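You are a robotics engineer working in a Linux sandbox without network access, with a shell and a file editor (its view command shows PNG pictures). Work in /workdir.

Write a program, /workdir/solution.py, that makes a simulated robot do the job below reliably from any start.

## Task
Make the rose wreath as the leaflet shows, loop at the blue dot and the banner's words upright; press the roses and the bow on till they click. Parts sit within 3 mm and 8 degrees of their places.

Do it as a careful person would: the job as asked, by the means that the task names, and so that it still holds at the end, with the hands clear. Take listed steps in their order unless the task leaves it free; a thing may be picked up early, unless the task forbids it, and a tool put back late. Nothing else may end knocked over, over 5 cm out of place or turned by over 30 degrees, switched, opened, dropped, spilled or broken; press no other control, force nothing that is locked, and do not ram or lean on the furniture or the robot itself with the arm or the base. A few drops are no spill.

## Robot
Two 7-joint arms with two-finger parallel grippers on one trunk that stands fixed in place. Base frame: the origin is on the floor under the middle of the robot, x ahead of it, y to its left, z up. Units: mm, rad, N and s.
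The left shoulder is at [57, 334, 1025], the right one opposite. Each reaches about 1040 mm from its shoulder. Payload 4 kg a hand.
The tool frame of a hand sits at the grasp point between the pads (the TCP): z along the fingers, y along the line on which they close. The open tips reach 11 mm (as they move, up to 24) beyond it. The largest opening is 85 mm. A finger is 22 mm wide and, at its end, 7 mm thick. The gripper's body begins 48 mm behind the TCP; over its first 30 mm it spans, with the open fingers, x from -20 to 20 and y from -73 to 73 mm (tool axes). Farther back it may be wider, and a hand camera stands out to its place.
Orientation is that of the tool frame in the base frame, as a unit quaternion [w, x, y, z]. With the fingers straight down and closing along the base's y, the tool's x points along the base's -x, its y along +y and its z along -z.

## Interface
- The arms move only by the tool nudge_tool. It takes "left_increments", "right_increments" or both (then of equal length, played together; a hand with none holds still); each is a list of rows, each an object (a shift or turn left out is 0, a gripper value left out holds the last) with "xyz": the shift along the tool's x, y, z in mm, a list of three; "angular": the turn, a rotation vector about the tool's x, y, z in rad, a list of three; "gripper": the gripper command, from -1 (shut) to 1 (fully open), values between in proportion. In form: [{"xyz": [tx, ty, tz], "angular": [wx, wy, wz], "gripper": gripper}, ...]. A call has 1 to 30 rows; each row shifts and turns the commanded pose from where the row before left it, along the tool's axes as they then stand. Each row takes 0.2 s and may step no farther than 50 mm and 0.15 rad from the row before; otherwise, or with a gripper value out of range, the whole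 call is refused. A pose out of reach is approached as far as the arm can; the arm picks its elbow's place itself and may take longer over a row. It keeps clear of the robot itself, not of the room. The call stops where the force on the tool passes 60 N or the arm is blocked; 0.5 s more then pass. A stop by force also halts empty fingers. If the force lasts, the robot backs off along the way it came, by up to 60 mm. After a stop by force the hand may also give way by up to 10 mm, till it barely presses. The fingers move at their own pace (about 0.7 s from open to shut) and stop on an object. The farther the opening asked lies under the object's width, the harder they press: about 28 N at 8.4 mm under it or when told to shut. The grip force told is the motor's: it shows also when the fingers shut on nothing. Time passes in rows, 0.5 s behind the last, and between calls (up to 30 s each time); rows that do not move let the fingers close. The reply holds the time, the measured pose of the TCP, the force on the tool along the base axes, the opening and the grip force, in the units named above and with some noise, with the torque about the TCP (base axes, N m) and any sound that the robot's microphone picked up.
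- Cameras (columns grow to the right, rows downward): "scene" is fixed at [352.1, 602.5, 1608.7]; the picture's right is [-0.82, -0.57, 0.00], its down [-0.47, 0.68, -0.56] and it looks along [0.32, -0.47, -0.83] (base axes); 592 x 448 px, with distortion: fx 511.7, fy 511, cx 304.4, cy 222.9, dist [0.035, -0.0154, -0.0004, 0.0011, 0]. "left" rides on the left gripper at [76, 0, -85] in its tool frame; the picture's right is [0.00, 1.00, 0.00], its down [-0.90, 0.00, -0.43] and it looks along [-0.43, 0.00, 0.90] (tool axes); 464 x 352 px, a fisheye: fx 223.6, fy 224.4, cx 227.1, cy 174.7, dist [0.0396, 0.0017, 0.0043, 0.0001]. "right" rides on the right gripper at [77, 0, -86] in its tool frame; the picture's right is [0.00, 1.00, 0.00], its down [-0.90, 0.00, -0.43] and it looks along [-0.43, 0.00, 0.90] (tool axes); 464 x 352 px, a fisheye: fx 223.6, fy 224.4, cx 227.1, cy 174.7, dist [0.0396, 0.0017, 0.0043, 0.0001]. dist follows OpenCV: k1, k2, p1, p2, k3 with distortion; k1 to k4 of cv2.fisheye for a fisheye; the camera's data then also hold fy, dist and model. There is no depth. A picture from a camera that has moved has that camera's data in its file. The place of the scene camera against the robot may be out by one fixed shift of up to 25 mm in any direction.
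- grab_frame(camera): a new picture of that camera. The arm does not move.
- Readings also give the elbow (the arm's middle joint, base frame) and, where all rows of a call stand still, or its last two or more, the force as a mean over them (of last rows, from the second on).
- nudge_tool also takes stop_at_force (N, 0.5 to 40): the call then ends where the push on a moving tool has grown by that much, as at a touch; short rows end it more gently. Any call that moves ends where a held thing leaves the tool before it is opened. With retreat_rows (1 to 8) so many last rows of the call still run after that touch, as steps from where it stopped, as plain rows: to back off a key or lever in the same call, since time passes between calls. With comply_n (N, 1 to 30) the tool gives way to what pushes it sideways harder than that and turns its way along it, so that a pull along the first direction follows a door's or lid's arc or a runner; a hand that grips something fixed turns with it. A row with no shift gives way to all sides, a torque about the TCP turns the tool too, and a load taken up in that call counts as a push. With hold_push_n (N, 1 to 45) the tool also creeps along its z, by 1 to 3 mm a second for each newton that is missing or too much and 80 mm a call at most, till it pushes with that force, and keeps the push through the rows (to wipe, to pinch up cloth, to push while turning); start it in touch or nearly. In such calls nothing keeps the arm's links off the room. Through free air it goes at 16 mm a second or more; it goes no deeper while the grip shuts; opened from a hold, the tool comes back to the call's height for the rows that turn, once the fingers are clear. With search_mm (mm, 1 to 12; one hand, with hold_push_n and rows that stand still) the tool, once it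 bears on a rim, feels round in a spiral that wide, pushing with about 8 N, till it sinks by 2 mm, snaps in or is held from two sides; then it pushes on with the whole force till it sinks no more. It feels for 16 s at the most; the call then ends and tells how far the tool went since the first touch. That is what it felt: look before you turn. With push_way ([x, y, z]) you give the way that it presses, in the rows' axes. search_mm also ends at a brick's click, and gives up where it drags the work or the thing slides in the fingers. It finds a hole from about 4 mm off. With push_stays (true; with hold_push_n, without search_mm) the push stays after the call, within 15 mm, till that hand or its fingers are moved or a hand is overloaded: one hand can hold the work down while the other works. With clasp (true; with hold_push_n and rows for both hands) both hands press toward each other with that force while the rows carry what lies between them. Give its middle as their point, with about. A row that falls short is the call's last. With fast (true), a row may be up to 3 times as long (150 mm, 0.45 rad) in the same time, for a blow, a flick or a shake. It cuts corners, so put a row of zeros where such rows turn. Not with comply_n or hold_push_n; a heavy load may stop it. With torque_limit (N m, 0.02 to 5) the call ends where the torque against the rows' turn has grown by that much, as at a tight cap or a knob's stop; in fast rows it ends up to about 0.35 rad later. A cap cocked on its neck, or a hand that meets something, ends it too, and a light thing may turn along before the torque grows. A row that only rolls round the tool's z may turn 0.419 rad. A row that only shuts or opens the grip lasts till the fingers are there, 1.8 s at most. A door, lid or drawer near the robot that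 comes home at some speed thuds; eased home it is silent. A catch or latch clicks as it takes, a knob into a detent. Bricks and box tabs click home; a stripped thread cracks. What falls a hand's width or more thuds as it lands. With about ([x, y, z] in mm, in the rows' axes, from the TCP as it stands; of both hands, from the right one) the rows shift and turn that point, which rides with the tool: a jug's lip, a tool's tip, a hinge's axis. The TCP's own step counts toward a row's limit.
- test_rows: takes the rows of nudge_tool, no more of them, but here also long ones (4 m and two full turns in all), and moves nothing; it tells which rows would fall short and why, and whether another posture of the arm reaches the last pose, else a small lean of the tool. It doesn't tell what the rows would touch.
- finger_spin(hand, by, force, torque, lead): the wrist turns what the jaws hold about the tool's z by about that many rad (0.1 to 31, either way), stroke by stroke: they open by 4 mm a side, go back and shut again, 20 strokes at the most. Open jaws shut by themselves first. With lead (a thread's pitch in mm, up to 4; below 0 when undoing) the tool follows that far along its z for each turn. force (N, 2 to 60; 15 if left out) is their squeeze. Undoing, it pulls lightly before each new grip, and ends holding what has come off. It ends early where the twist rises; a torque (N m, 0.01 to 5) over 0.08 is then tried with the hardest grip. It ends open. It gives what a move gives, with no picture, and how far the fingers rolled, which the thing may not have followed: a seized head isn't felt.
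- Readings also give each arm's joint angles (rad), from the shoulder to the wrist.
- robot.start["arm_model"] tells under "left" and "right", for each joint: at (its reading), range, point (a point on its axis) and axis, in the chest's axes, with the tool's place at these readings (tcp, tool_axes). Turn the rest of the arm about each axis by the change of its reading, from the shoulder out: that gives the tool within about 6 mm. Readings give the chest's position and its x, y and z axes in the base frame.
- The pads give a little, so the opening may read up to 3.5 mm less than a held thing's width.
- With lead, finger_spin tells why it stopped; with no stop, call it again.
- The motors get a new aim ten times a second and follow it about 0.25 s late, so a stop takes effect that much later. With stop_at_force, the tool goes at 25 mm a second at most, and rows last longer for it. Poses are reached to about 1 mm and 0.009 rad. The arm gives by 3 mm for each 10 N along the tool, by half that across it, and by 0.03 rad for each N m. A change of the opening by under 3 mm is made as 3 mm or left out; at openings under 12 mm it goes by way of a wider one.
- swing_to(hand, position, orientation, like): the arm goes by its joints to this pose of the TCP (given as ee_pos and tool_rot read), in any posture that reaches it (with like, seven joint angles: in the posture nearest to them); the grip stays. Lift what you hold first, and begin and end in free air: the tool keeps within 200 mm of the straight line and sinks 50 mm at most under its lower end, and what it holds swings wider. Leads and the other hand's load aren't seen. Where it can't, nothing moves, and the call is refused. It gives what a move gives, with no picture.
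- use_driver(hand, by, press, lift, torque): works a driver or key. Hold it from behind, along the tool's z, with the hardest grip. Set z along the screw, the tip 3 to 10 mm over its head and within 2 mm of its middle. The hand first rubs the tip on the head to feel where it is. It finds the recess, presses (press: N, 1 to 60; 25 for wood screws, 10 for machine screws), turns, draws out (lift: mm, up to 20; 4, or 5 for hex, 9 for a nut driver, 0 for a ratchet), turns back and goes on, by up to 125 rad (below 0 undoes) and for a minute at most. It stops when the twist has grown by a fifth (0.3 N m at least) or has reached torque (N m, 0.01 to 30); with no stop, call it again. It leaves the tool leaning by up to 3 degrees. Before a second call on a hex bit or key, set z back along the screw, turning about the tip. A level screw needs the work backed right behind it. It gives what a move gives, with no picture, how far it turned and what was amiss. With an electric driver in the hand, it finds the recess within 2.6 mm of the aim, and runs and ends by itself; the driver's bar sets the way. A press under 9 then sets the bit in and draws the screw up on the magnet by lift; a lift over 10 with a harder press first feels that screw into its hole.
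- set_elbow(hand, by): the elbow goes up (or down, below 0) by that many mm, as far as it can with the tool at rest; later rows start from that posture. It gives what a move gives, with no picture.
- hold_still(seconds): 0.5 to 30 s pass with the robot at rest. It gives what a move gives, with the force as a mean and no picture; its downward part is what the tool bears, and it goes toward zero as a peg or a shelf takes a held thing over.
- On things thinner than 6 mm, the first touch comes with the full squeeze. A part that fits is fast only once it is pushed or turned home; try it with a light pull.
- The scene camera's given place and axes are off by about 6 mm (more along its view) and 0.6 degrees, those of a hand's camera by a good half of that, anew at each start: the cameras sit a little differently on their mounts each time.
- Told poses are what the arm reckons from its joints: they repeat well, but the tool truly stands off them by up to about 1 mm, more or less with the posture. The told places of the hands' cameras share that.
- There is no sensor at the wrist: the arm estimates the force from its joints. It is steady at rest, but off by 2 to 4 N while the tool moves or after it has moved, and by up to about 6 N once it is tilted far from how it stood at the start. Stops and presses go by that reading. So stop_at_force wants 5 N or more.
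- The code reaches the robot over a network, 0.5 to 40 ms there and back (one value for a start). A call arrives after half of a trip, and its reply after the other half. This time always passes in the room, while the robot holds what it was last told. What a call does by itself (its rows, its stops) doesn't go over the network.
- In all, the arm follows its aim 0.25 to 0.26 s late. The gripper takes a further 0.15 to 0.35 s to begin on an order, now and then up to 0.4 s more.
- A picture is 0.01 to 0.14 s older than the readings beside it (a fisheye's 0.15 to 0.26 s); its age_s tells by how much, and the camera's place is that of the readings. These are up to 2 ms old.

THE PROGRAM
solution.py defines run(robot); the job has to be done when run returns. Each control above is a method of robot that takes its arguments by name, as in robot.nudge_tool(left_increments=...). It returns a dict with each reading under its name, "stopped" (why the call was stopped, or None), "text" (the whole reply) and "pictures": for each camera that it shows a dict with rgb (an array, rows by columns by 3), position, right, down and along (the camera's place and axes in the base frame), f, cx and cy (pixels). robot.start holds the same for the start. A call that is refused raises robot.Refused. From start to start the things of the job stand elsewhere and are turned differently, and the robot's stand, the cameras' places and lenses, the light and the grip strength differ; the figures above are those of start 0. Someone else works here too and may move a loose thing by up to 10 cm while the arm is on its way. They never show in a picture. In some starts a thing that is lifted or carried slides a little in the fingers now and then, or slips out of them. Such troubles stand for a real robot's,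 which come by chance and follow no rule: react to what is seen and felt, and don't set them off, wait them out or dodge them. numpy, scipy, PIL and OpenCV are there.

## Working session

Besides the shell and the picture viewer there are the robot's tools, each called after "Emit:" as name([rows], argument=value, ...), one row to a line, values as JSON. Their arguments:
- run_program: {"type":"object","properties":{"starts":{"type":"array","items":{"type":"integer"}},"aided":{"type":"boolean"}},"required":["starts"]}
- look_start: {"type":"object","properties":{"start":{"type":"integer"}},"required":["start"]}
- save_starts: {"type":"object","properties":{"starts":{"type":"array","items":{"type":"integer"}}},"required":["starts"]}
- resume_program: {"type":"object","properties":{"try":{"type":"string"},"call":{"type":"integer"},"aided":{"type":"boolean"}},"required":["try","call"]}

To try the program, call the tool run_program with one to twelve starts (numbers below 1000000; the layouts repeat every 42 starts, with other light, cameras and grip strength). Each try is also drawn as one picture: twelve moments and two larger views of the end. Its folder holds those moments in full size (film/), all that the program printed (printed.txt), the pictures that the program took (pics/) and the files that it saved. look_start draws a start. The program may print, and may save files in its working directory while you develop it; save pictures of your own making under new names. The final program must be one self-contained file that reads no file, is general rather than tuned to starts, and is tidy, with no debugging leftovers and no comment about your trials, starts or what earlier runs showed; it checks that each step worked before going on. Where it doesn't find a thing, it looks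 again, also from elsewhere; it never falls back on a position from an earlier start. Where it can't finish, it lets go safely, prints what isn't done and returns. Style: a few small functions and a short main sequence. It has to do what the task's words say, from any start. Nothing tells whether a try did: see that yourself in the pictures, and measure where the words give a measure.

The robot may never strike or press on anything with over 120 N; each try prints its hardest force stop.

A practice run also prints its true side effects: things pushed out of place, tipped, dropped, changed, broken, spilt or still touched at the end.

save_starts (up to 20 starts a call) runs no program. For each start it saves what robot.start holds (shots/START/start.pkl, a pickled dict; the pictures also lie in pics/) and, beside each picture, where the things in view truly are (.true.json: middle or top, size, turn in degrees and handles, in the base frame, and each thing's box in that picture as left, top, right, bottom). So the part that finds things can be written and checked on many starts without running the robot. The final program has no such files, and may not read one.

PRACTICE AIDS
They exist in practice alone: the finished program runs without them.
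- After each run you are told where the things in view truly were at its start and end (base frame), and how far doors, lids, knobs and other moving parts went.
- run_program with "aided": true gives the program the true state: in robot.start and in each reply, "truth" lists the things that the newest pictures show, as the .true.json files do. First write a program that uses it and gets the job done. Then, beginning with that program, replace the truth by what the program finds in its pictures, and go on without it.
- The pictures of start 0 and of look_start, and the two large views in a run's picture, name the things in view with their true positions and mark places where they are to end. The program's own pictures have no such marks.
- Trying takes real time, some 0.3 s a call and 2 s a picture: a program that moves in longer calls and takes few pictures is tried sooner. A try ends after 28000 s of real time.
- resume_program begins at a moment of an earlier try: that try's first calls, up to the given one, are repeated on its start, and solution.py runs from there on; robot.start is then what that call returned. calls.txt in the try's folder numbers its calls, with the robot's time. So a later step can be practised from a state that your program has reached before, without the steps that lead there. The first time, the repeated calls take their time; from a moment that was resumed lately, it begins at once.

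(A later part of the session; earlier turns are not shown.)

```bash
cd /workdir; cat > tab.py <<'E'
import json,glob,pickle,sys
def things(i):
    d={}
    for f in glob.glob(f'shots/{i}/pics/*.true.json'):
        for t in json.load(open(f))['things']:
            d[(t['name'],tuple(t['centre']))]=t
    return list(d.values())
if __name__=='__main__':
  names=set()
  for i in range(40):
    T=things(i)
    s=pickle.load(open(f'shots/{i}/start.pkl','rb'))
    print('==',i,s['left_ee_pos'],s['right_ee_pos'],s['chest position'])
    for t in T:
        names.add((t['name']))
        if t['name'] in('wreath hoop','greeting banner','hanging loop'): print('  ',t['name'][-6:],t['centre'],t['yaw'],t['foot_top_z'],end='')
    print()
    print('    ',[(tuple(int(c) for c in t['centre']),t['tilt']) for t in T if t['name'] not in('wreath hoop','greeting banner','hanging loop','leaf pair')])
  print(names)
E
python3 tab.py
```

```text
== 0 [413.0, 203.1, 1084.5] [452.8, -82.1, 1027.7] [-0.1, -0.1, 1024.7]
   h hoop [693.0, 67.0, 765.0] -90.0 [750.0, 781.0]   banner [790.0, 344.0, 769.0] -93.0 [768.0, 771.0]   g loop [691.0, 260.0, 769.0] 177.0 [764.0, 775.0]
     [((674, -269, 774), 0), ((574, -117, 774), 0), ((833, -239, 774), 0), ((586, -329, 774), 0), ((662, -356, 774), 0)]
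== 1 [503.9, 204.3, 994.1] [495.5, -221.3, 1038.3] [-0.2, 0.1, 1024.9]
   h hoop [534.0, -44.0, 765.0] -81.0 [750.0, 781.0]   banner [635.0, 255.0, 769.0] -90.0 [768.0, 771.0]   g loop [541.0, 166.0, 769.0] 180.0 [764.0, 775.0]
     [((541, -321, 774), 0), ((377, -233, 765), 60), ((640, -372, 774), 0), ((391, -501, 765), 59), ((533, -412, 774), 0)]
== 2 [444.2, 118.3, 1095.0] [523.6, -362.2, 1049.9] [0.0, 0.2, 1024.7]
   h hoop [519.0, -136.0, 765.0] -93.0 [750.0, 781.0]   banner [649.0, 158.0, 769.0] -88.0 [768.0, 771.0]   g loop [557.0, 66.0, 769.0] -178.0 [764.0, 775.0]
     [((559, -482, 774), 0), ((402, -351, 774), 0), ((594, -383, 774), 0), ((399, -509, 774), 0), ((533, -570, 774), 0)]
== 3 [538.5, 317.0, 1024.9] [439.2, -137.7, 1050.6] [0.1, 0.1, 1024.6]
   h hoop [659.0, 62.0, 765.0] -89.0 [750.0, 781.0]   banner [735.0, 355.0, 769.0] -90.0 [768.0, 771.0]   g loop [641.0, 266.0, 769.0] 180.0 [764.0, 775.0]
     [((645, -245, 774), 0), ((526, -107, 774), 0), ((817, -225, 765), 59), ((585, -401, 765), 59), ((652, -374, 774), 0)]
== 4 [463.2, 284.2, 1034.0] [434.5, -150.2, 1095.0] [-0.1, -0.0, 1025.0]
   h hoop [642.0, 68.0, 765.0] -90.0 [750.0, 781.0]   banner [681.0, 356.0, 769.0] -90.0 [768.0, 771.0]   g loop [587.0, 267.0, 769.0] 180.0 [764.0, 775.0]
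     [((573, -214, 774), 0), ((450, -157, 774), 0), ((638, -214, 774), 0), ((478, -373, 774), 0), ((550, -363, 774), 0)]
== 5 [434.7, 150.2, 1059.0] [467.7, -277.3, 1021.6] [0.1, 0.0, 1024.8]
   h hoop [537.0, -86.0, 765.0] -86.0 [750.0, 781.0]   banner [635.0, 205.0, 769.0] -90.0 [768.0, 771.0]   g loop [541.0, 116.0, 769.0] 180.0 [764.0, 775.0]
     [((563, -384, 774), 0), ((428, -257, 774), 0), ((663, -386, 774), 0), ((472, -489, 774), 0), ((545, -485, 774), 0)]
== 6 [453.5, 299.9, 1025.6] [528.4, -126.1, 992.1] [-0.2, -0.0, 1024.9]
   h hoop [696.0, 66.0, 765.0] -88.0 [750.0, 781.0]   banner [790.0, 350.0, 769.0] -93.0 [768.0, 771.0]   g loop [692.0, 266.0, 769.0] 177.0 [764.0, 775.0]
     [((730, -236, 774), 0), ((553, -158, 774), 0), ((829, -256, 774), 0), ((604, -380, 774), 0), ((696, -402, 765), 59)]
== 7 [478.1, 258.5, 993.7] [443.9, -119.5, 1046.9] [0.1, -0.0, 1024.7]
   h hoop [638.0, 62.0, 765.0] -98.0 [750.0, 781.0]   banner [740.0, 361.0, 769.0] -88.0 [768.0, 771.0]   g loop [649.0, 269.0, 769.0] -178.0 [764.0, 775.0]
     [((619, -269, 774), 0), ((565, -131, 774), 0), ((690, -232, 774), 0), ((494, -323, 774), 0), ((628, -357, 774), 0)]
== 8 [446.2, 112.6, 1058.9] [500.2, -212.5, 1053.4] [0.1, 0.0, 1024.7]
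   h hoop [681.0, -56.0, 765.0] -89.0 [750.0, 781.0]   banner [724.0, 241.0, 769.0] -94.0 [768.0, 771.0]   g loop [623.0, 160.0, 769.0] 176.0 [764.0, 775.0]
     [((645, -334, 774), 0), ((555, -291, 774), 0), ((775, -328, 774), 0), ((560, -465, 774), 0), ((666, -421, 774), 0)]
== 9 [444.0, 119.5, 1093.4] [490.6, -234.3, 1015.4] [0.2, -0.1, 1024.9]
   h hoop [622.0, -87.0, 765.0] -91.0 [750.0, 781.0]   banner [685.0, 205.0, 769.0] -90.0 [768.0, 771.0]   g loop [591.0, 116.0, 769.0] 180.0 [764.0, 775.0]
     [((554, -372, 774), 0), ((502, -286, 774), 0), ((756, -454, 765), 60), ((493, -465, 774), 0), ((587, -483, 774), 0)]
== 10 [504.7, 202.0, 1035.0] [512.6, -179.7, 1015.5] [0.0, 0.1, 1024.8]
   h hoop [677.0, 21.0, 765.0] -89.0 [750.0, 781.0]   banner [777.0, 302.0, 769.0] -90.0 [768.0, 771.0]   g loop [684.0, 212.0, 769.0] -180.0 [764.0, 775.0]
     [((673, -271, 774), 0), ((562, -238, 774), 0), ((767, -312, 774), 0), ((630, -452, 765), 59), ((696, -400, 774), 0)]
== 11 [427.2, 169.7, 1061.2] [510.3, -186.8, 1021.9] [-0.1, -0.0, 1024.9]
   h hoop [587.0, 11.0, 765.0] -95.0 [750.0, 781.0]   banner [646.0, 297.0, 769.0] -91.0 [768.0, 771.0]   g loop [550.0, 210.0, 769.0] 179.0 [764.0, 775.0]
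     [((547, -365, 774), 0), ((400, -197, 774), 0), ((639, -300, 774), 0), ((400, -431, 774), 0), ((529, -453, 765), 59)]
== 12 [491.0, 232.5, 1038.7] [430.8, -160.4, 1061.4] [-0.3, -0.1, 1024.7]
   h hoop [637.0, -35.0, 765.0] -87.0 [750.0, 781.0]   banner [735.0, 255.0, 769.0] -90.0 [768.0, 771.0]   g loop [641.0, 166.0, 769.0] 180.0 [764.0, 775.0]
     [((602, -321, 774), 0), ((536, -193, 765), 60), ((687, -331, 774), 0), ((513, -471, 774), 0), ((615, -506, 765), 59)]
== 13 [425.6, 173.7, 1071.9] [503.4, -205.2, 1056.9] [-0.1, -0.0, 1024.9]
   h hoop [630.0, -39.0, 765.0] -83.0 [750.0, 781.0]   banner [748.0, 261.0, 769.0] -89.0 [768.0, 771.0]   g loop [656.0, 169.0, 769.0] -179.0 [764.0, 775.0]
     [((705, -349, 774), 0), ((553, -210, 774), 0), ((788, -329, 774), 0), ((499, -434, 774), 0), ((598, -420, 774), 0)]
== 14 [514.4, 174.7, 1032.0] [451.3, -303.4, 1086.8] [-0.1, -0.2, 1024.7]
   h hoop [605.0, -97.0, 765.0] -86.0 [750.0, 781.0]   banner [681.0, 196.0, 769.0] -94.0 [768.0, 771.0]   g loop [580.0, 114.0, 769.0] 176.0 [764.0, 775.0]
     [((616, -337, 774), 0), ((548, -259, 774), 0), ((709, -387, 774), 0), ((499, -551, 766), 59), ((567, -505, 774), 0)]
== 15 [501.4, 209.8, 1037.1] [514.9, -259.2, 1001.4] [-0.1, -0.0, 1024.8]
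   h hoop [732.0, -31.0, 765.0] -89.0 [750.0, 781.0]   banner [785.0, 255.0, 769.0] -90.0 [768.0, 771.0]   g loop [691.0, 166.0, 769.0] 180.0 [764.0, 775.0]
     [((751, -353, 774), 0), ((559, -283, 774), 0), ((850, -372, 774), 0), ((589, -483, 768), 0), ((698, -430, 774), 0)]
== 16 [530.0, 119.5, 996.2] [524.1, -252.2, 1006.8] [0.1, 0.1, 1024.8]
   h hoop [669.0, -78.0, 765.0] -86.0 [750.0, 781.0]   banner [792.0, 215.0, 769.0] -87.0 [768.0, 771.0]   g loop [703.0, 121.0, 769.0] -177.0 [764.0, 775.0]
     [((724, -330, 774), 0), ((596, -285, 774), 0), ((849, -393, 774), 0), ((607, -480, 774), 0), ((706, -499, 774), 0)]
== 17 [461.1, 288.1, 1087.4] [450.8, -90.5, 1055.5] [-0.0, -0.1, 1024.6]
   h hoop [578.0, 70.0, 765.0] -92.0 [750.0, 781.0]   banner [635.0, 355.0, 769.0] -90.0 [768.0, 771.0]   g loop [541.0, 266.0, 769.0] 180.0 [764.0, 775.0]
     [((487, -181, 774), 0), ((437, -110, 774), 0), ((610, -249, 774), 0), ((462, -299, 774), 0), ((544, -276, 774), 0)]
== 18 [511.6, 182.7, 1018.0] [480.8, -253.9, 1046.9] [0.1, -0.1, 1024.9]
   h hoop [675.0, -77.0, 765.0] -92.0 [750.0, 781.0]   banner [735.0, 205.0, 769.0] -90.0 [768.0, 771.0]   g loop [641.0, 116.0, 769.0] 180.0 [764.0, 775.0]
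     [((646, -357, 774), 0), ((520, -312, 774), 0), ((819, -376, 765), 59), ((586, -521, 774), 0), ((670, -486, 774), 0)]
== 19 [510.4, 187.0, 1039.1] [470.6, -271.9, 1078.6] [0.1, 0.1, 1024.9]
   h hoop [623.0, -47.0, 765.0] -91.0 [750.0, 781.0]   banner [740.0, 244.0, 769.0] -93.0 [768.0, 771.0]   g loop [641.0, 160.0, 769.0] 177.0 [764.0, 775.0]
     [((672, -344, 774), 0), ((543, -211, 774), 0), ((749, -362, 774), 0), ((562, -512, 765), 60), ((595, -382, 774), 0)]
== 20 [531.1, 312.9, 1017.4] [437.3, -142.1, 1064.7] [0.0, 0.0, 1024.7]
   h hoop [634.0, 70.0, 765.0] -94.0 [750.0, 781.0]   banner [685.0, 355.0, 769.0] -90.0 [768.0, 771.0]   g loop [591.0, 266.0, 769.0] 180.0 [764.0, 775.0]
     [((595, -211, 774), 0), ((499, -111, 774), 0), ((727, -225, 774), 0), ((437, -386, 768), 0), ((590, -340, 774), 0)]
== 21 [429.9, 161.9, 1064.3] [486.2, -243.2, 1013.5] [0.0, 0.0, 1025.0]
   h hoop [695.0, -32.0, 765.0] -92.0 [750.0, 781.0]   banner [786.0, 259.0, 769.0] -87.0 [768.0, 771.0]   g loop [698.0, 165.0, 769.0] -177.0 [764.0, 775.0]
     [((721, -355, 774), 0), ((616, -223, 774), 0), ((800, -335, 774), 0), ((585, -416, 774), 0), ((697, -453, 774), 0)]
== 22 [468.6, 275.8, 1007.0] [454.0, -72.6, 1036.9] [-0.1, 0.1, 1024.8]
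   h hoop [541.0, 70.0, 765.0] -89.0 [750.0, 781.0]   banner [650.0, 357.0, 769.0] -89.0 [768.0, 771.0]   g loop [558.0, 266.0, 769.0] -179.0 [764.0, 775.0]
     [((511, -251, 774), 0), ((479, -106, 774), 0), ((661, -225, 774), 0), ((400, -313, 774), 0), ((550, -372, 774), 0)]
== 23 [510.0, 186.1, 1039.1] [419.0, -189.7, 1093.4] [0.0, 0.1, 1024.7]
   h hoop [581.0, -32.0, 765.0] -88.0 [750.0, 781.0]   banner [685.0, 255.0, 769.0] -90.0 [768.0, 771.0]   g loop [591.0, 166.0, 769.0] 180.0 [764.0, 775.0]
     [((591, -361, 774), 0), ((477, -285, 774), 0), ((693, -351, 774), 0), ((514, -449, 774), 0), ((592, -434, 774), 0)]
== 24 [524.5, 141.2, 992.5] [480.8, -253.5, 1082.7] [-0.2, -0.0, 1024.8]
   h hoop [735.0, -73.0, 765.0] -90.0 [750.0, 781.0]   banner [792.0, 211.0, 769.0] -88.0 [768.0, 771.0]   g loop [701.0, 119.0, 769.0] -178.0 [764.0, 775.0]
     [((715, -424, 774), 0), ((563, -258, 774), 0), ((842, -397, 774), 0), ((559, -457, 774), 0), ((700, -555, 765), 60)]
== 25 [444.1, 120.9, 1038.5] [440.3, -318.9, 1061.6] [0.1, -0.1, 1024.8]
   h hoop [617.0, -132.0, 765.0] 5.0 [750.0, 781.0]   banner [735.0, 155.0, 769.0] -90.0 [768.0, 771.0]   g loop [641.0, 66.0, 769.0] 180.0 [764.0, 775.0]
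     [((646, -421, 774), 0), ((555, -299, 774), 0), ((715, -437, 774), 0), ((499, -589, 768), 0), ((624, -491, 774), 0)]
== 26 [424.3, 176.7, 1091.1] [497.9, -218.3, 1012.2] [0.0, -0.1, 1024.8]
   h hoop [591.0, 10.0, 765.0] -95.0 [750.0, 781.0]   banner [677.0, 298.0, 769.0] -91.0 [768.0, 771.0]   g loop [582.0, 210.0, 769.0] 179.0 [764.0, 775.0]
     [((585, -306, 774), 0), ((518, -224, 774), 0), ((701, -281, 774), 0), ((457, -361, 774), 0), ((594, -416, 774), 0)]
== 27 [428.2, 168.0, 1079.9] [534.1, -322.5, 991.1] [0.0, 0.1, 1024.6]
   h hoop [693.0, -92.0, 765.0] -90.0 [750.0, 781.0]   banner [723.0, 196.0, 769.0] -91.0 [768.0, 771.0]   g loop [627.0, 110.0, 769.0] 179.0 [764.0, 775.0]
     [((642, -415, 774), 0), ((510, -278, 774), 0), ((705, -343, 774), 0), ((468, -502, 765), 59), ((665, -489, 774), 0)]
== 28 [476.1, 262.2, 1077.8] [442.1, -123.8, 1071.3] [-0.1, -0.1, 1024.9]
   h hoop [691.0, 7.0, 765.0] -96.0 [750.0, 781.0]   banner [735.0, 310.0, 769.0] -88.0 [768.0, 771.0]   g loop [645.0, 217.0, 769.0] -178.0 [764.0, 775.0]
     [((614, -328, 774), 0), ((577, -203, 774), 0), ((781, -319, 774), 0), ((575, -402, 774), 0), ((714, -375, 774), 0)]
== 29 [448.9, 101.4, 1038.0] [456.1, -295.7, 1042.9] [0.0, 0.2, 1024.7]
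   h hoop [636.0, -77.0, 765.0] -94.0 [750.0, 781.0]   banner [732.0, 209.0, 769.0] -88.0 [768.0, 771.0]   g loop [641.0, 117.0, 769.0] -178.0 [764.0, 775.0]
     [((627, -364, 774), 0), ((487, -298, 768), 0), ((725, -416, 774), 0), ((578, -459, 774), 0), ((675, -491, 774), 0)]
== 30 [440.2, 132.4, 1082.3] [514.9, -262.4, 1036.4] [-0.1, -0.1, 1024.7]
   h hoop [582.0, -19.0, 765.0] -89.0 [750.0, 781.0]   banner [685.0, 255.0, 769.0] -90.0 [768.0, 771.0]   g loop [591.0, 166.0, 769.0] 180.0 [764.0, 775.0]
     [((631, -336, 774), 0), ((472, -282, 774), 0), ((757, -333, 765), 60), ((480, -494, 768), 0), ((594, -429, 774), 0)]
== 31 [453.4, 75.7, 1065.0] [442.5, -315.4, 1093.1] [0.1, -0.0, 1024.8]
   h hoop [696.0, -137.0, 765.0] -89.0 [750.0, 781.0]   banner [735.0, 155.0, 769.0] -90.0 [768.0, 771.0]   g loop [641.0, 66.0, 769.0] 180.0 [764.0, 775.0]
     [((591, -436, 774), 0), ((557, -329, 774), 0), ((692, -443, 774), 0), ((531, -571, 774), 0), ((650, -572, 774), 0)]
== 32 [463.6, 284.0, 1032.2] [438.9, -135.1, 1078.9] [-0.1, 0.2, 1024.9]
   h hoop [525.0, 8.0, 765.0] -89.0 [750.0, 781.0]   banner [635.0, 305.0, 769.0] -90.0 [768.0, 771.0]   g loop [541.0, 216.0, 769.0] 180.0 [764.0, 775.0]
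     [((519, -267, 774), 0), ((443, -190, 774), 0), ((672, -290, 774), 0), ((464, -396, 774), 0), ((551, -370, 774), 0)]
== 33 [517.9, 161.7, 1004.7] [497.2, -220.4, 1060.4] [0.3, 0.0, 1024.8]
   h hoop [637.0, -49.0, 765.0] -93.0 [750.0, 781.0]   banner [687.0, 248.0, 769.0] -92.0 [768.0, 771.0]   g loop [590.0, 162.0, 769.0] 178.0 [764.0, 775.0]
     [((541, -394, 774), 0), ((428, -221, 765), 59), ((709, -332, 774), 0), ((474, -435, 774), 0), ((574, -483, 774), 0)]
== 34 [482.4, 250.5, 1006.9] [490.0, -236.0, 994.6] [-0.0, 0.1, 1024.6]
   h hoop [689.0, -9.0, 765.0] -89.0 [750.0, 781.0]   banner [784.0, 288.0, 769.0] -97.0 [768.0, 771.0]   g loop [679.0, 212.0, 769.0] 173.0 [764.0, 775.0]
     [((691, -276, 774), 0), ((570, -189, 774), 0), ((769, -309, 774), 0), ((591, -410, 774), 0), ((693, -418, 774), 0)]
== 35 [504.4, 202.3, 1045.9] [425.4, -174.6, 1070.1] [0.0, 0.2, 1024.8]
   h hoop [534.0, -14.0, 765.0] -91.0 [750.0, 781.0]   banner [637.0, 308.0, 769.0] -87.0 [768.0, 771.0]   g loop [547.0, 214.0, 769.0] -177.0 [764.0, 775.0]
     [((543, -289, 774), 0), ((399, -191, 774), 0), ((621, -285, 774), 0), ((425, -431, 774), 0), ((535, -369, 774), 0)]
== 36 [477.7, 260.5, 1025.8] [531.7, -111.4, 1023.4] [-0.0, 0.0, 1024.9]
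   h hoop [651.0, 64.0, 765.0] -85.0 [750.0, 781.0]   banner [742.0, 350.0, 769.0] -92.0 [768.0, 771.0]   g loop [645.0, 264.0, 769.0] 178.0 [764.0, 775.0]
     [((631, -256, 774), 0), ((571, -153, 774), 0), ((784, -260, 774), 0), ((480, -356, 768), 0), ((645, -362, 774), 0)]
== 37 [502.3, 207.8, 991.8] [495.6, -222.1, 996.8] [0.0, -0.1, 1024.9]
   h hoop [603.0, -47.0, 765.0] -99.0 [750.0, 781.0]   banner [683.0, 256.0, 769.0] -90.0 [768.0, 771.0]   g loop [589.0, 166.0, 769.0] -180.0 [764.0, 775.0]
     [((561, -345, 774), 0), ((428, -274, 765), 59), ((721, -386, 774), 0), ((429, -447, 765), 60), ((646, -425, 774), 0)]
== 38 [447.4, 308.8, 1041.1] [438.8, -137.1, 1089.1] [-0.2, -0.0, 1024.8]
   h hoop [707.0, 73.0, 765.0] -87.0 [750.0, 781.0]   banner [782.0, 353.0, 769.0] -90.0 [768.0, 771.0]   g loop [687.0, 265.0, 769.0] 180.0 [764.0, 775.0]
     [((753, -259, 774), 0), ((575, -118, 774), 0), ((840, -242, 774), 0), ((590, -363, 774), 0), ((713, -334, 774), 0)]
== 39 [424.7, 175.9, 1087.8] [429.0, -166.2, 1081.0] [-0.0, -0.0, 1024.8]
   h hoop [721.0, -35.0, 765.0] -90.0 [750.0, 781.0]   banner [785.0, 255.0, 769.0] -90.0 [768.0, 771.0]   g loop [691.0, 166.0, 769.0] 180.0 [764.0, 775.0]
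     [((701, -376, 774), 0), ((625, -269, 774), 0), ((844, -394, 774), 0), ((535, -496, 765), 60), ((708, -463, 774), 0)]
{'hanging loop', 'wreath hoop', 'leaf pair', 'greeting banner', 'wreath rose'}
```

```bash
cd /workdir; cat > base0.py <<'E'
import numpy as np, cv2, pickle, time
from scipy.spatial.transform import Rotation as Rot
DOWN=np.diag([-1.,1.,-1.])
def qR(q): return Rot.from_quat([q[1],q[2],q[3],q[0]]).as_matrix()
def Rz(a): return Rot.from_euler('z',a,degrees=True).as_matrix()
def Ry(a): return Rot.from_euler('y',a,degrees=True).as_matrix()
def Rx(a): return Rot.from_euler('x',a,degrees=True).as_matrix()
class Arm:
    def __init__(s,robot,name):
        s.r=robot; s.n=name; s.last=robot.start; s.sync()
    def sync(s):
        s.p=np.array(s.last[s.n+'_ee_pos'],float); s.R=qR(s.last[s.n+'_tool_rot'])
    def rows(s,p,R,step=45,turn=0.14,grip=None):
        p=np.array(p,float)
        rv=Rot.from_matrix(s.R.T@R).as_rotvec()
        n=int(max(1,np.ceil(np.linalg.norm(p-s.p)/step),np.ceil(np.linalg.norm(rv)/turn)))
        out=[]
        for i in range(n):
            Ri=s.R@Rot.from_rotvec(rv*i/n).as_matrix()
            row={'xyz':(Ri.T@(p-s.p)/n).tolist(),'angular':(rv/n).tolist()}
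            if grip is not None: row['gripper']=grip
            out.append(row)
        s.p=p; s.R=R
        return out
    def send(s,rows,**kw):
        for i in range(0,len(rows),30):
            s.last=s.r.nudge_tool(**{s.n+'_increments':rows[i:i+30]},**kw)
            if s.last['stopped']: print('STOP',s.last['stopped']); s.sync(); break
        return s.last
    def go(s,p,R=None,step=45,grip=None,**kw):
        R=s.R if R is None else R
        r=s.send(s.rows(p,R,step,grip=grip),**kw)
        e=np.array(r[s.n+'_ee_pos'])-p
        a=Rot.from_matrix(qR(r[s.n+'_tool_rot'])@R.T).as_rotvec()
        print(s.n,'go',np.round(p,1),'err',e.round(2),np.degrees(a).round(2),'t',r['time'],'pics',list(r.get('pictures',{})))
        return r
    def cam_go(s,campos,R,**kw):
        return s.go(np.array(campos)-R@np.array([76.,0,-85]),R,**kw)
E
cat base0.py > solution.py; cat >> solution.py <<'E'
def run(robot):
    L=Arm(robot,'left'); Rr=Arm(robot,'right')
    pics={}
    def shot(a,name):
        r=robot.grab_frame(camera=a.n); pics[name]=r['pictures'][a.n]
        cv2.imwrite(name+'.png',pics[name]['rgb'][:,:,::-1])
        return r
    print(robot.start['truth'])
    r=Rr.go([600,-260,1000],DOWN); print(r['text']); print(r.keys())
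    r=shot(Rr,'r_over'); print(r['text']); print(r.keys())
    Rr.go([690,-260,900],DOWN); shot(Rr,'r_mid')
    Rr.go([674,-269,830],DOWN); shot(Rr,'r_low')
    Rr.go([780,-340,830],DOWN); shot(Rr,'r_bow')
    Rr.go([600,-260,1000],DOWN)
    L.go([660,350,950],DOWN); shot(L,'l_over')
    L.go([640,350,820],DOWN); shot(L,'l_leaf')
    L.go([691,260,800],DOWN); shot(L,'l_loop')
    L.go([790,344,830],DOWN); shot(L,'l_banner')
    L.go([690,67,920],DOWN); shot(L,'l_hoop')
    L.go([720,67,850],DOWN); shot(L,'l_hoop2')
    L.go([640,67,800],DOWN); shot(L,'l_hoop3')
    L.go([650,67,950],DOWN)
    L.cam_go([650,67,1020],Ry(-30)@DOWN); shot(L,'l_leaflet')
    pickle.dump(pics,open('pics.pkl','wb'))
E
```

```text
(no output)
```

Emit:
run_program(starts=[0], aided=true)

```text
start 0: the program ran to its end; ended at 23 s after 26 calls; force stops 0; side effects: none; picture: runs/004_start0/film.png
truly, at the start (base frame, mm): wreath hoop middle [693.0, 67.0, 765.0], turned -90.0 degrees; greeting banner middle [790.0, 344.0, 769.0], turned -93.0 degrees; hanging loop middle [691.0, 260.0, 769.0], turned 177.0 degrees; leaf pair middle [585.0, 447.0, 768.0], turned -93.0 degrees; leaf pair middle [580.0, 355.0, 768.0], turned -93.0 degrees; leaf pair middle [575.0, 263.0, 768.0], turned -93.0 degrees; leaf pair middle [643.0, 444.0, 768.0], turned -93.0 degrees; leaf pair middle [638.0, 352.0, 768.0], turned -93.0 degrees; leaf pair middle [633.0, 260.0, 768.0], turned -93.0 degrees; leaf pair middle [701.0, 441.0, 768.0], turned -93.0 degrees; leaf pair middle [696.0, 349.0, 768.0], turned -93.0 degrees; wreath rose middle [674.0, -269.0, 774.0], turned 123.0 degrees; wreath rose middle [574.0, -117.0, 774.0], turned 135.0 degrees; wreath rose middle [833.0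, -239.0, 774.0], turned 122.0 degrees; wreath rose middle [586.0, -329.0, 774.0], turned -95.0 degrees; wreath rose middle [662.0, -356.0, 774.0], turned -17.0 degrees
truly, at the end (base frame, mm): wreath hoop middle [693.0, 67.0, 765.0], turned -90.0 degrees; greeting banner middle [790.0, 344.0, 769.0], turned -93.0 degrees; hanging loop middle [691.0, 260.0, 769.0], turned 177.0 degrees; leaf pair middle [585.0, 447.0, 768.0], turned -93.0 degrees; leaf pair middle [580.0, 355.0, 768.0], turned -93.0 degrees; leaf pair middle [575.0, 263.0, 768.0], turned -93.0 degrees; leaf pair middle [643.0, 444.0, 768.0], turned -93.0 degrees; leaf pair middle [638.0, 352.0, 768.0], turned -93.0 degrees; leaf pair middle [633.0, 260.0, 768.0], turned -93.0 degrees; leaf pair middle [701.0, 441.0, 768.0], turned -93.0 degrees; leaf pair middle [696.0, 349.0, 768.0], turned -93.0 degrees; wreath rose middle [674.0, -269.0, 774.0], turned 123.0 degrees; wreath rose middle [574.0, -117.0, 774.0], turned 135.0 degrees; wreath rose middle [833.0, -239.0, 774.0], turned 122.0 degrees; wreath rose middle [586.0, -329.0, 774.0], turned -95.0 degrees; wreath rose middle [662.0, -356.0, 774.0], turned -17.0 degrees
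ilt': 0, 'foot_top_z': [756.0, 791.0]}, {'name': 'wreath rose', 'centre': [662.0, -356.0, 774.0], 'size': [44.0, 44.0, 36.0], 'yaw': -17.0, 'tilt': 0, 'foot_top_z': [756.0, 791.0]}]
right go [ 600 -260 1000] err [ 0.4 -0.8 -0.4] [0.23 0.11 0.11] t 1.7 pics []
time: 1.7
left_ee_pos: [412.9, 203.1, 1084.6]
left_tool_rot: [0.0, -0.001, 1.0, 0.0]
left_force: [0.0, -0.7, 0.2]
left_torque: [0.1, -0.01, 0.01]
left_opening: 85.2
left_grasp_force: 0.1
left_joint angles: [-0.588, 0.466, -1.422, 1.539, 0.461, 1.532, 2.306]
left_elbow: [206.9, 441.0, 1404.1]
right_ee_pos: [600.4, -260.8, 999.6]
right_tool_rot: [-0.001, -0.001, 1.0, 0.002]
right_force: [-0.4, 0.3, 0.1]
right_torque: [-0.02, 0.11, 0.04]
right_opening: 85.2
right_grasp_force: 0.1
right_joint angles: [-0.094, 0.639, -0.426, 1.162, 0.25, 1.391, 2.843]
right_elbow: [307.0, -358.7, 1364.1]
right joints allow a turn about the tool's z of: [6.283, -0.524]
chest position: [-0.1, -0.1, 1024.7]
chest axes: [[1.0, 0.0, 0.0], [0.0, 1.0, 0.0], [0.0, 0.0, 1.0]]
dict_keys(['stopped', 'text', 'time', 'left_ee_pos', 'left_tool_rot', 'left_force', 'left_torque', 'left_opening', 'left_grasp_force', 'left_joint angles', 'left_elbow', 'right_ee_pos', 'right_tool_rot', 'right_force', 'right_torque', 'right_opening', 'right_grasp_force', 'right_joint angles', 'right_elbow', "right joints allow a turn about the tool's z of", 'chest position', 'chest axes', 'truth', 'pictures'])
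taken
dict_keys(['stopped', 'text', 'taken', 'truth', 'pictures'])
right go [ 690 -260  900] err [ 0.  -0.5  1.5] [ 0.   -0.11  0.  ] t 3.6 pics []
right go [ 674 -269  830] err [-0.3 -0.4  0. ] [0.   0.   0.11] t 5.3 pics []
right go [ 780 -340  830] err [ 0.1 -0.9 -0.9] [0.11 0.   0.  ] t 7.6 pics []
right go [ 600 -260 1000] err [-0.6 -0.4 -0.4] [-0.11 -0.23 -0.11] t 9.5 pics []
left go [660 350 950] err [0.2 0.  0.4] [-0.23  0.34  0.  ] t 11.6 pics []
left go [640 350 820] err [-0.2  0.   0.3] [0. 0. 0.] t 12.9 pics []
left go [691 260 800] err [-0.3  0.   0.3] [0.11 0.23 0.11] t 14.0 pics []
left go [790 344 830] err [-6.9 -5.3 -1.4] [-0.11  0.    0.  ] t 15.7 pics []
left go [690  67 920] err [-6.1 -4.8 -0.8] [ 0.23 -0.11  0.11] t 17.7 pics []
left go [720  67 850] err [-6.8 -6.2 -1.4] [0.   0.11 0.  ] t 18.6 pics []
left go [640  67 800] err [-6.8 -5.3 -1.2] [ 0.11 -0.11  0.  ] t 20.0 pics []
left go [650  67 950] err [-6.7 -5.3 -1.2] [0. 0. 0.] t 21.3 pics []
left go [758.3  67.  984.4] err [-6.72 -5.7  -1.29] [-0.06 -0.02  0.22] t 22.8 pics []
```

```bash
cd /workdir; ls runs/004_start0 runs/004_start0/*/; cat runs/004_start0/calls.txt | cut -c1-300
```

```text
runs/004_start0:
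calls.txt
film
film.png
l_banner.png
l_hoop.png
l_hoop2.png
l_hoop3.png
l_leaf.png
l_leaflet.png
l_loop.png
l_over.png
pics
pics.pkl
printed.txt
r_bow.png
r_low.png
r_mid.png
r_over.png
solution.py

runs/004_start0/film/:
00_0s.png
01_0s.png
02_5s.png
03_5s.png
04_12s.png
05_12s.png
06_18s.png
07_18s.png
08_23s.png
09_23s.png
10_23s.png
11_23s.png

runs/004_start0/pics/:
000_left.json
000_left.png
000_right.json
000_right.png
000_scene.json
000_scene.png
002_right.json
002_right.png
004_right.json
004_right.png
007_right.json
007_right.png
009_right.json
009_right.png
013_left.json
013_left.png
015_left.json
015_left.png
017_left.json
017_left.png
019_left.json
019_left.png
022_left.json
022_left.png
024_left.json
024_left.png
026_left.json
026_left.png
030_left.json
030_left.png
1 1.7 s nudge_tool
2 1.8 s grab_frame
3 3.6 s nudge_tool
4 3.6 s grab_frame
5 5.3 s nudge_tool
6 5.3 s grab_frame
7 7.6 s nudge_tool
8 7.6 s grab_frame
9 9.5 s nudge_tool
10 11.6 s nudge_tool
11 11.6 s grab_frame
12 12.9 s nudge_tool
13 12.9 s grab_frame
14 14.0 s nudge_tool
15 14.0 s grab_frame
16 15.7 s nudge_tool
17 15.7 s grab_frame
18 17.7 s nudge_tool
19 17.7 s grab_frame
20 18.6 s nudge_tool
21 18.6 s grab_frame
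22 20.0 s nudge_tool
23 20.0 s grab_frame
24 21.3 s nudge_tool
25 22.8 s nudge_tool
26 22.8 s grab_frame
```

View /workdir/runs/004_start0/film.png

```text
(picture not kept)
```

```bash
cd /workdir; cat > mont.py <<'E'
import sys,cv2,numpy as np
def mont(files,out,cols=2,s=2):
    ims=[cv2.resize(cv2.imread(f) if isinstance(f,str) else f,None,fx=s,fy=s,interpolation=cv2.INTER_CUBIC) for f in files]
    h=max(i.shape[0] for i in ims); w=max(i.shape[1] for i in ims)
    rows=(len(ims)+cols-1)//cols
    M=np.zeros((rows*h,cols*w,3),np.uint8)
    for k,i in enumerate(ims): M[k//cols*h:k//cols*h+i.shape[0],k%cols*w:k%cols*w+i.shape[1]]=i
    cv2.imwrite(out,M)
if __name__=='__main__':
    mont(sys.argv[4:],sys.argv[1],int(sys.argv[2]),float(sys.argv[3]))
E
d=runs/004_start0; python3 mont.py v/a.png 2 2 $d/r_mid.png $d/r_low.png $d/r_bow.png $d/l_leaflet.png;  python3 mont.py v/b.png 2 2 $d/l_leaf.png $d/l_loop.png $d/l_banner.png $d/l_hoop2.png
```

```text
(no output)
```

View /workdir/v/a.png

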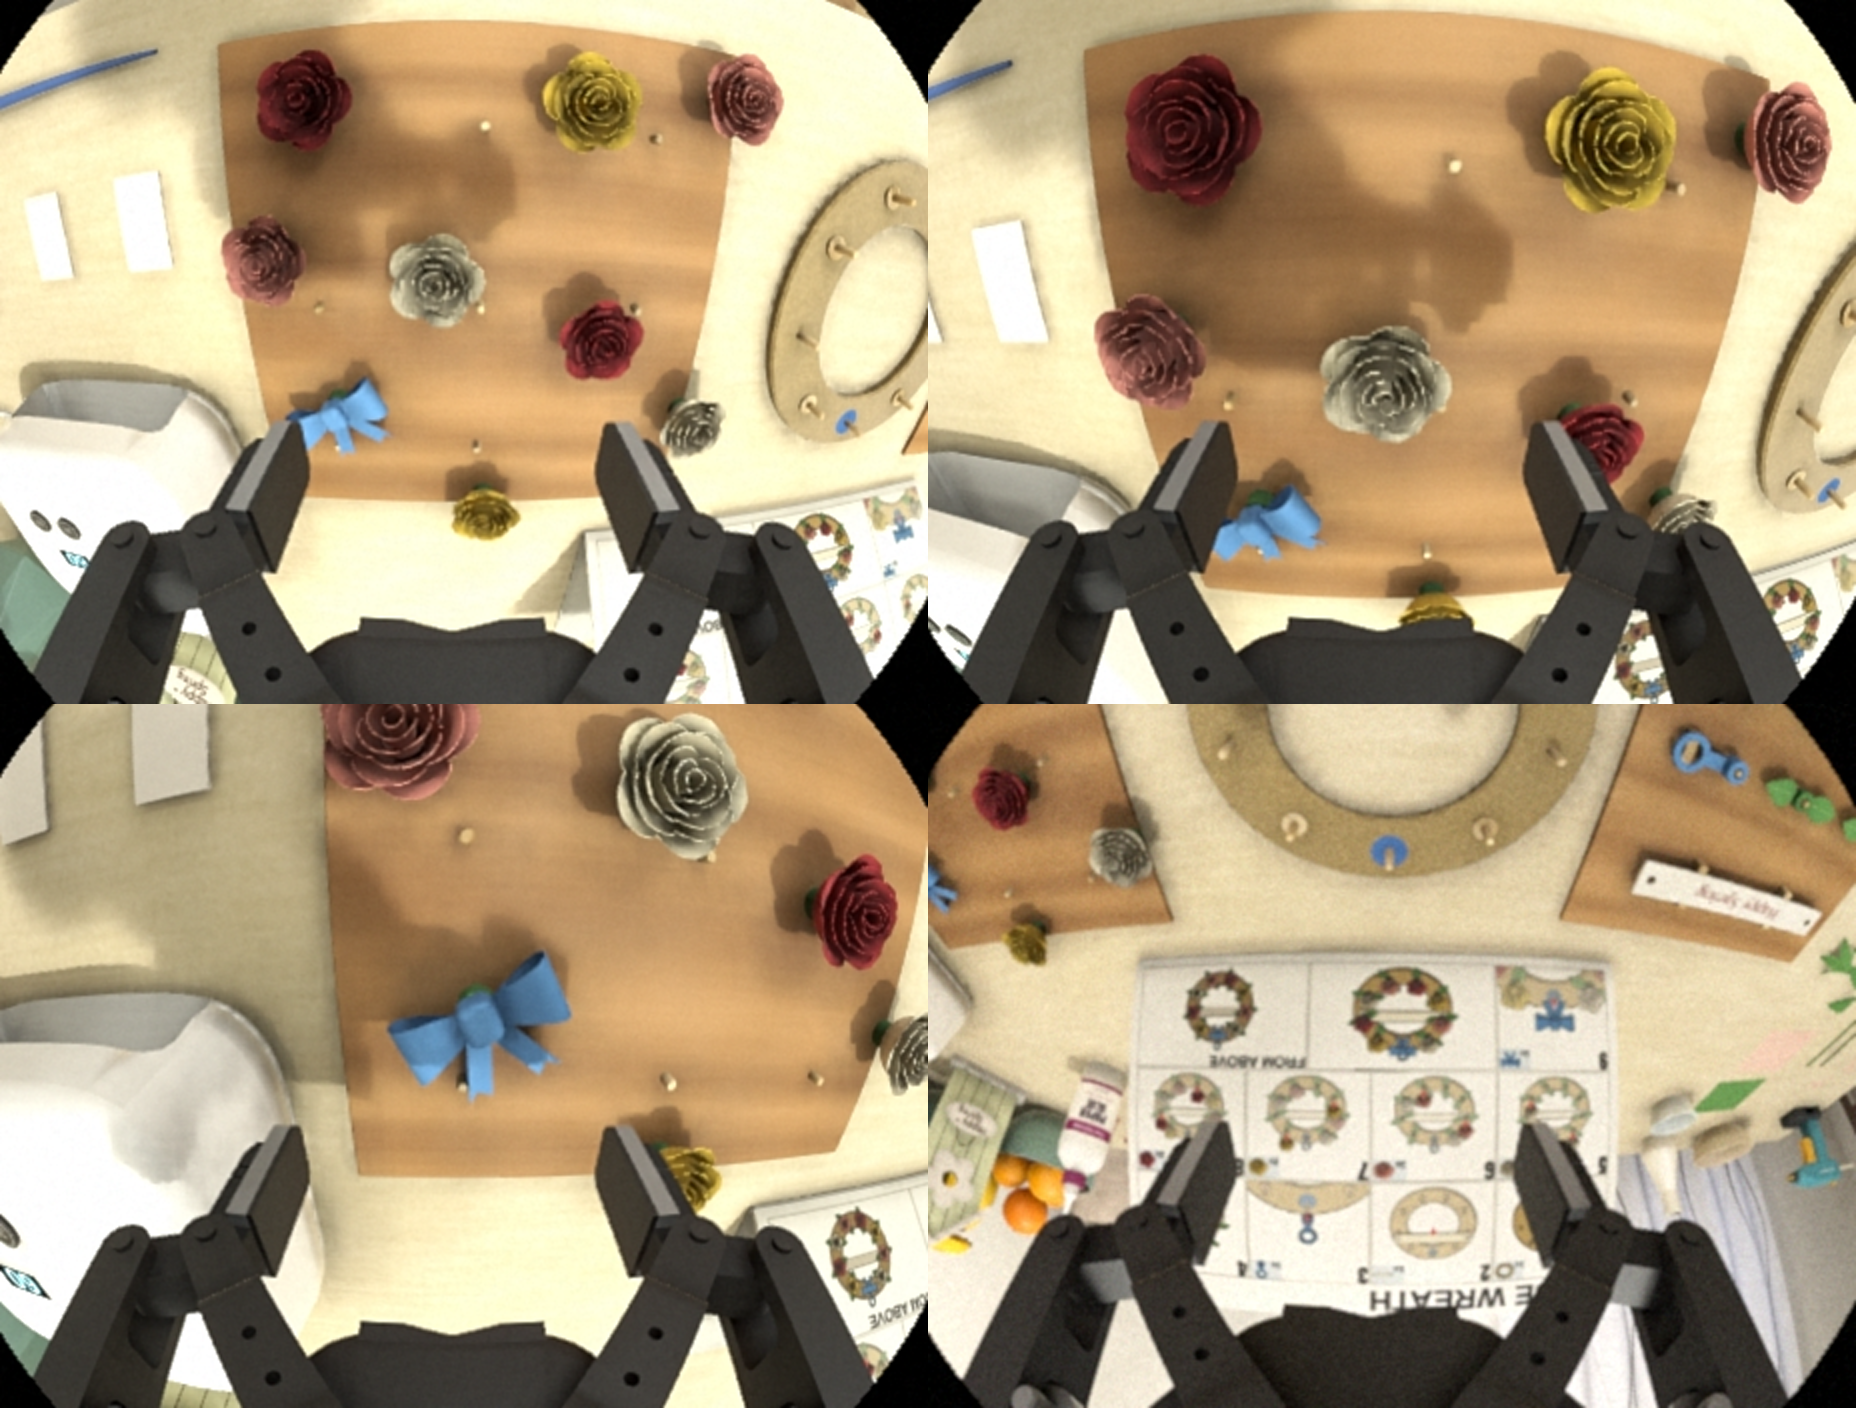

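View /workdir/v/b.png

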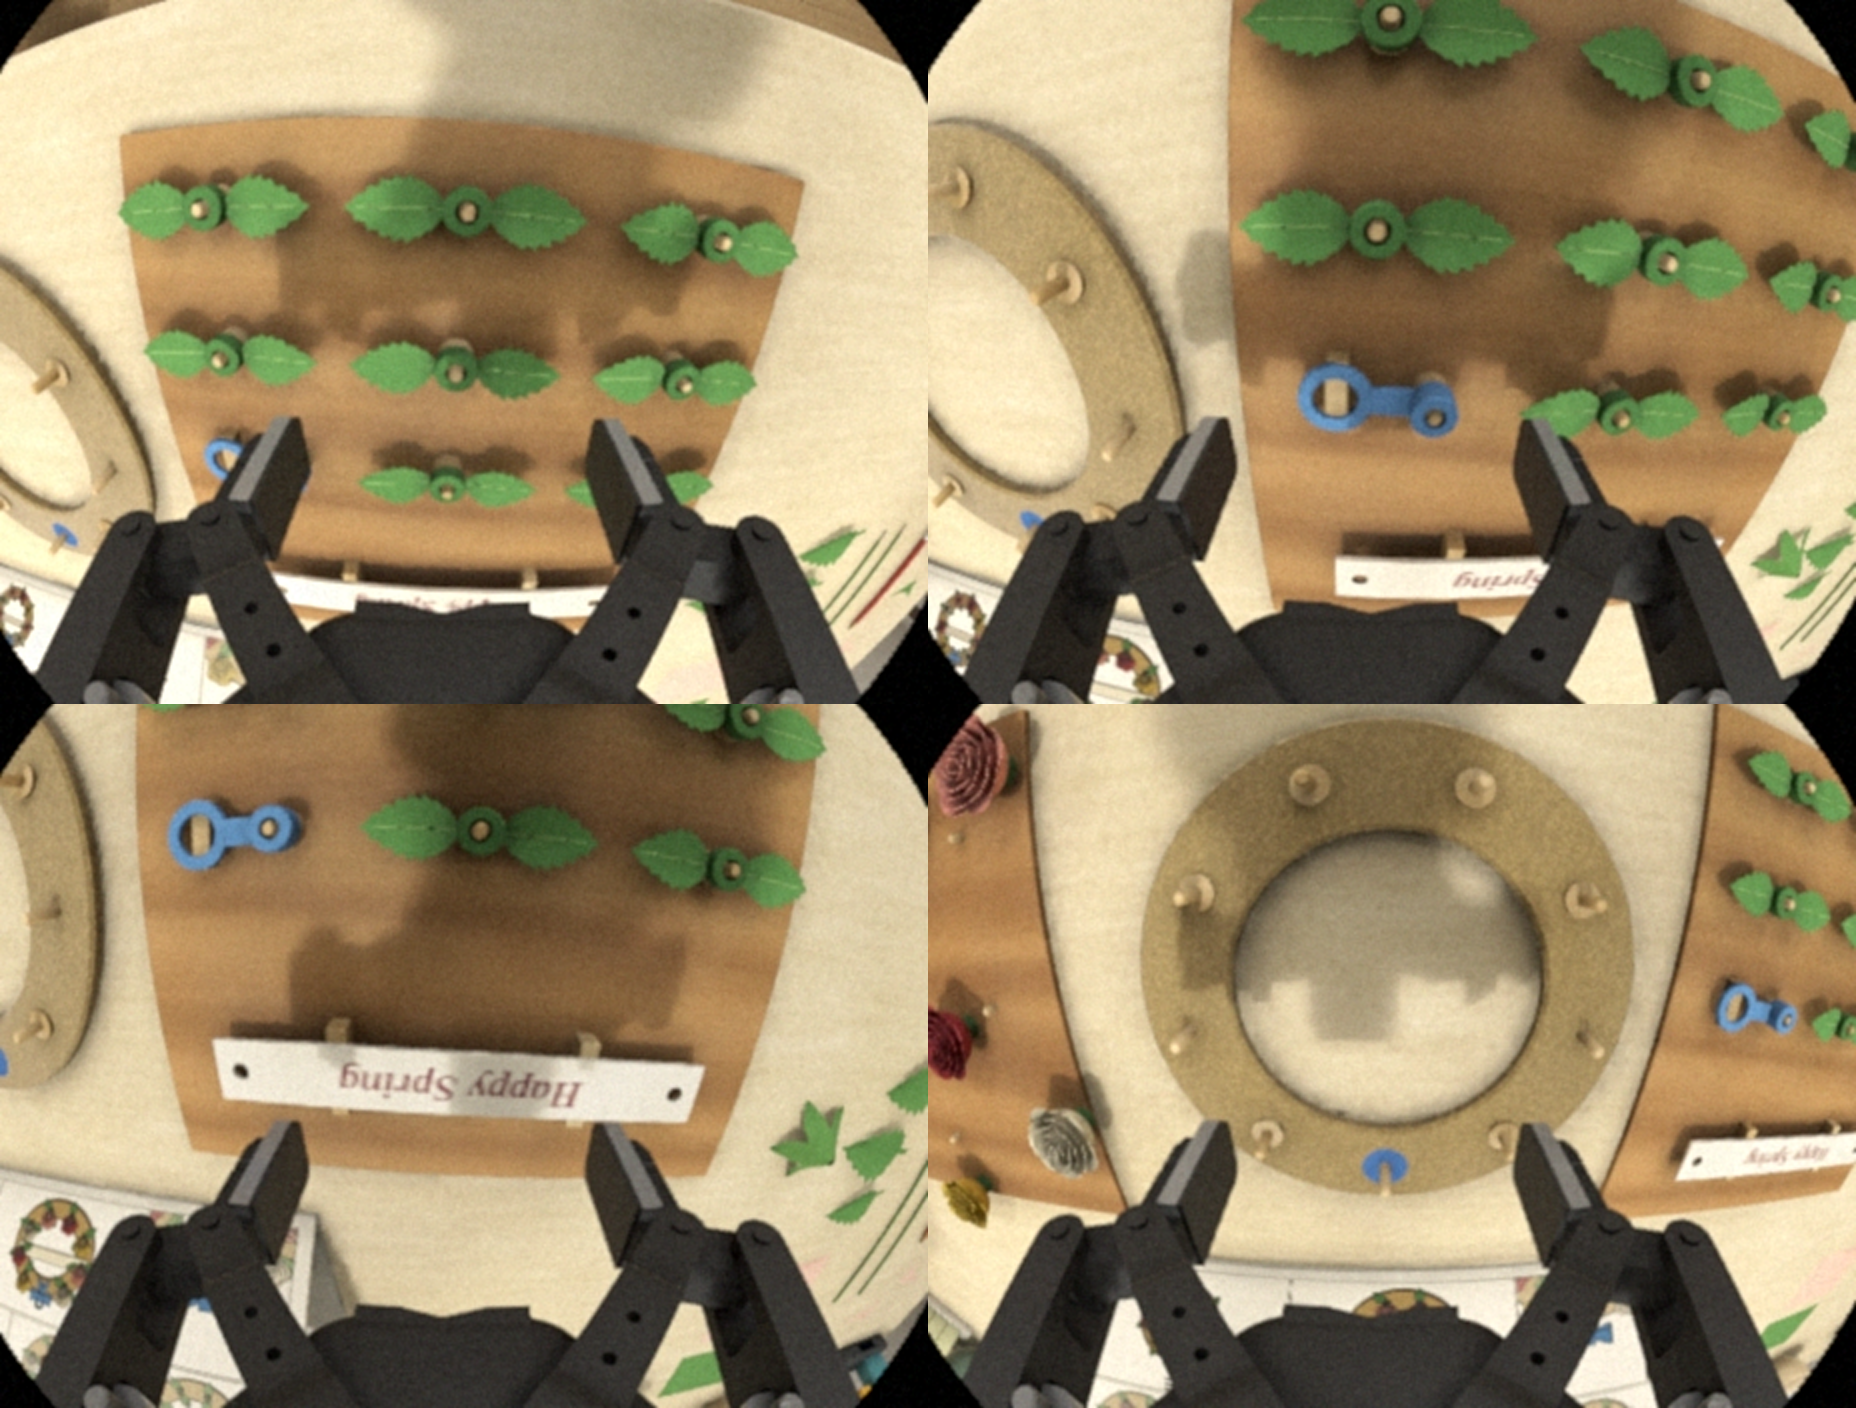

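```bash
cd /workdir; cat > cam.py <<'E'
import numpy as np, cv2
def camR(c): return np.array([c['right'],c['down'],c['along']]).T
def project(c,P):
    P=np.asarray(P,float); q=(P-c['position'])@camR(c)
    k=c['dist']
    if c['model']=='fisheye':
        r=np.hypot(q[...,0],q[...,1])+1e-9; th=np.arctan2(r,q[...,2]); t2=th*th
        s=th*(1+t2*(k[0]+t2*(k[1]+t2*(k[2]+t2*k[3]))))/r
        x,y=q[...,0]*s,q[...,1]*s
    else:
        x,y=q[...,0]/q[...,2],q[...,1]/q[...,2]; r2=x*x+y*y; f=1+r2*(k[0]+r2*(k[1]+r2*k[4]))
        x,y=x*f+2*k[2]*x*y+k[3]*(r2+2*x*x),y*f+k[2]*(r2+2*y*y)+2*k[3]*x*y
    return np.stack([c['cx']+c['f']*x,c['cy']+c['fy']*y],-1)
def ray(c,uv):
    uv=np.asarray(uv,float); k=c['dist']
    x,y=(uv[...,0]-c['cx'])/c['f'],(uv[...,1]-c['cy'])/c['fy']
    if c['model']=='fisheye':
        d=np.hypot(x,y)+1e-12; th=d.copy()
        for _ in range(8):
            t2=th*th; th=d/(1+t2*(k[0]+t2*(k[1]+t2*(k[2]+t2*k[3]))))
        v=np.stack([x/d*np.sin(th),y/d*np.sin(th),np.cos(th)],-1)
    else:
        x0,y0=x,y
        for _ in range(8):
            r2=x*x+y*y; f=1+r2*(k[0]+r2*(k[1]+r2*k[4]))
            x,y=(x0-2*k[2]*x*y-k[3]*(r2+2*x*x))/f,(y0-k[2]*(r2+2*y*y)-2*k[3]*x*y)/f
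        v=np.stack([x,y,np.ones_like(x)],-1); v/=np.linalg.norm(v,axis=-1,keepdims=True)
    return v@camR(c).T
def on_z(c,uv,z):
    v=ray(c,uv); return c['position']+v*((z-c['position'][2])/v[...,2:3])
def plane_view(c,o,ex,ey,w,h,interp=cv2.INTER_CUBIC):
    u,v=np.meshgrid(np.arange(w),np.arange(h))
    P=np.asarray(o,float)+u[...,None]*np.asarray(ex,float)+v[...,None]*np.asarray(ey,float)
    m=project(c,P).astype(np.float32)
    return cv2.remap(c['rgb'],m[...,0],m[...,1],interp)
def top_view(c,ctr,z,half,res):
    n=int(2*half/res)+1
    return plane_view(c,[ctr[0]+half,ctr[1]+half,z],[0,-res,0],[-res,0,0],n,n)
def triang(cs,uvs):
    A=np.zeros((3,3));b=np.zeros(3)
    for c,uv in zip(cs,uvs):
        v=ray(c,uv); M=np.eye(3)-np.outer(v,v); A+=M; b+=M@c['position']
    return np.linalg.solve(A,b)
E
python3 -c "
from cam import *; import pickle
P=pickle.load(open('runs/004_start0/pics.pkl','rb')); s=pickle.load(open('shots/0/start.pkl','rb'))['pictures']['scene']
c=P['l_leaflet']; print({k:v for k,v in c.items() if k!='rgb'})
bl=on_z(c,[(1616-928)/2,(958-704)/2],750); br=on_z(c,[(1140-928)/2,(960-704)/2],750); print(bl,br)
print(on_z(s,[435/2.5,560/2.5],750),on_z(s,[730/2.5,270/2.5],750))
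v=ray(s,[190/2.5,242/2.5]); print(s['position']+v*(bl[1]-s['position'][1])/v[1])
print(triang([s,c],[[190/2.5+15,242/2.5+4],[(1560-928)/2,(1300-704)/2]]))
"

```

```text
{'position': array([ 642.7,   61.4, 1019.1]), 'right': array([-0.0031,  1.    , -0.0015]), 'down': array([0.5674, 0.003 , 0.8235]), 'along': array([ 0.8235,  0.0016, -0.5674]), 'f': 223.6, 'cx': 227.1, 'cy': 174.7, 'fy': 224.4, 'dist': array([0.0396, 0.0017, 0.0043, 0.0001]), 'model': 'fisheye', 'age_s': 0.204}
[885.98180607 265.7249035  750.        ] [ 889.49928979 -152.20406269  750.        ]
[901.03715728 270.39352774 750.        ] [ 898.46343477 -140.08812589  750.        ]
[1059.33891745  265.7249035  1000.96929589]
[1057.33419883  236.3804574   992.50591486]
```

```bash
cd /workdir; cat base0.py > solution.py; cat >> solution.py <<'E'
def run(robot):
    L=Arm(robot,'left'); Rr=Arm(robot,'right')
    pics={}
    def shot(a,name):
        r=robot.grab_frame(camera=a.n); pics[name]=r['pictures'][a.n]
        return r
    L.go([450,420,1080],DOWN)
    o=np.array([890,268,750.]); eu=np.array([0,-1.,0]); ev=np.array([.55,0,.835]); n=np.array([-.835,0,.55])
    R=Ry(-60)@DOWN
    Rr.go([700,-100,1050],DOWN)
    Rr.cam_go([750,-100,1000],R)
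    k=0
    for u,v in [(335,30),(338,34),(332,27),(330,32),(340,28),(185,35),(188,30),(182,32),(60,35),(63,32),(60,120),(160,120),(260,120),(360,120),(360,205),(363,202),(260,205),(160,205),(60,205)]:
        Rr.cam_go(o+u*eu+v*ev+n*125,R); Rr.send([{}]); shot(Rr,'lf%02d'%k); k+=1
    Rr.cam_go([750,-100,1000],R)
    pickle.dump(pics,open('pics.pkl','wb'))
E
```

```text
(no output)
```

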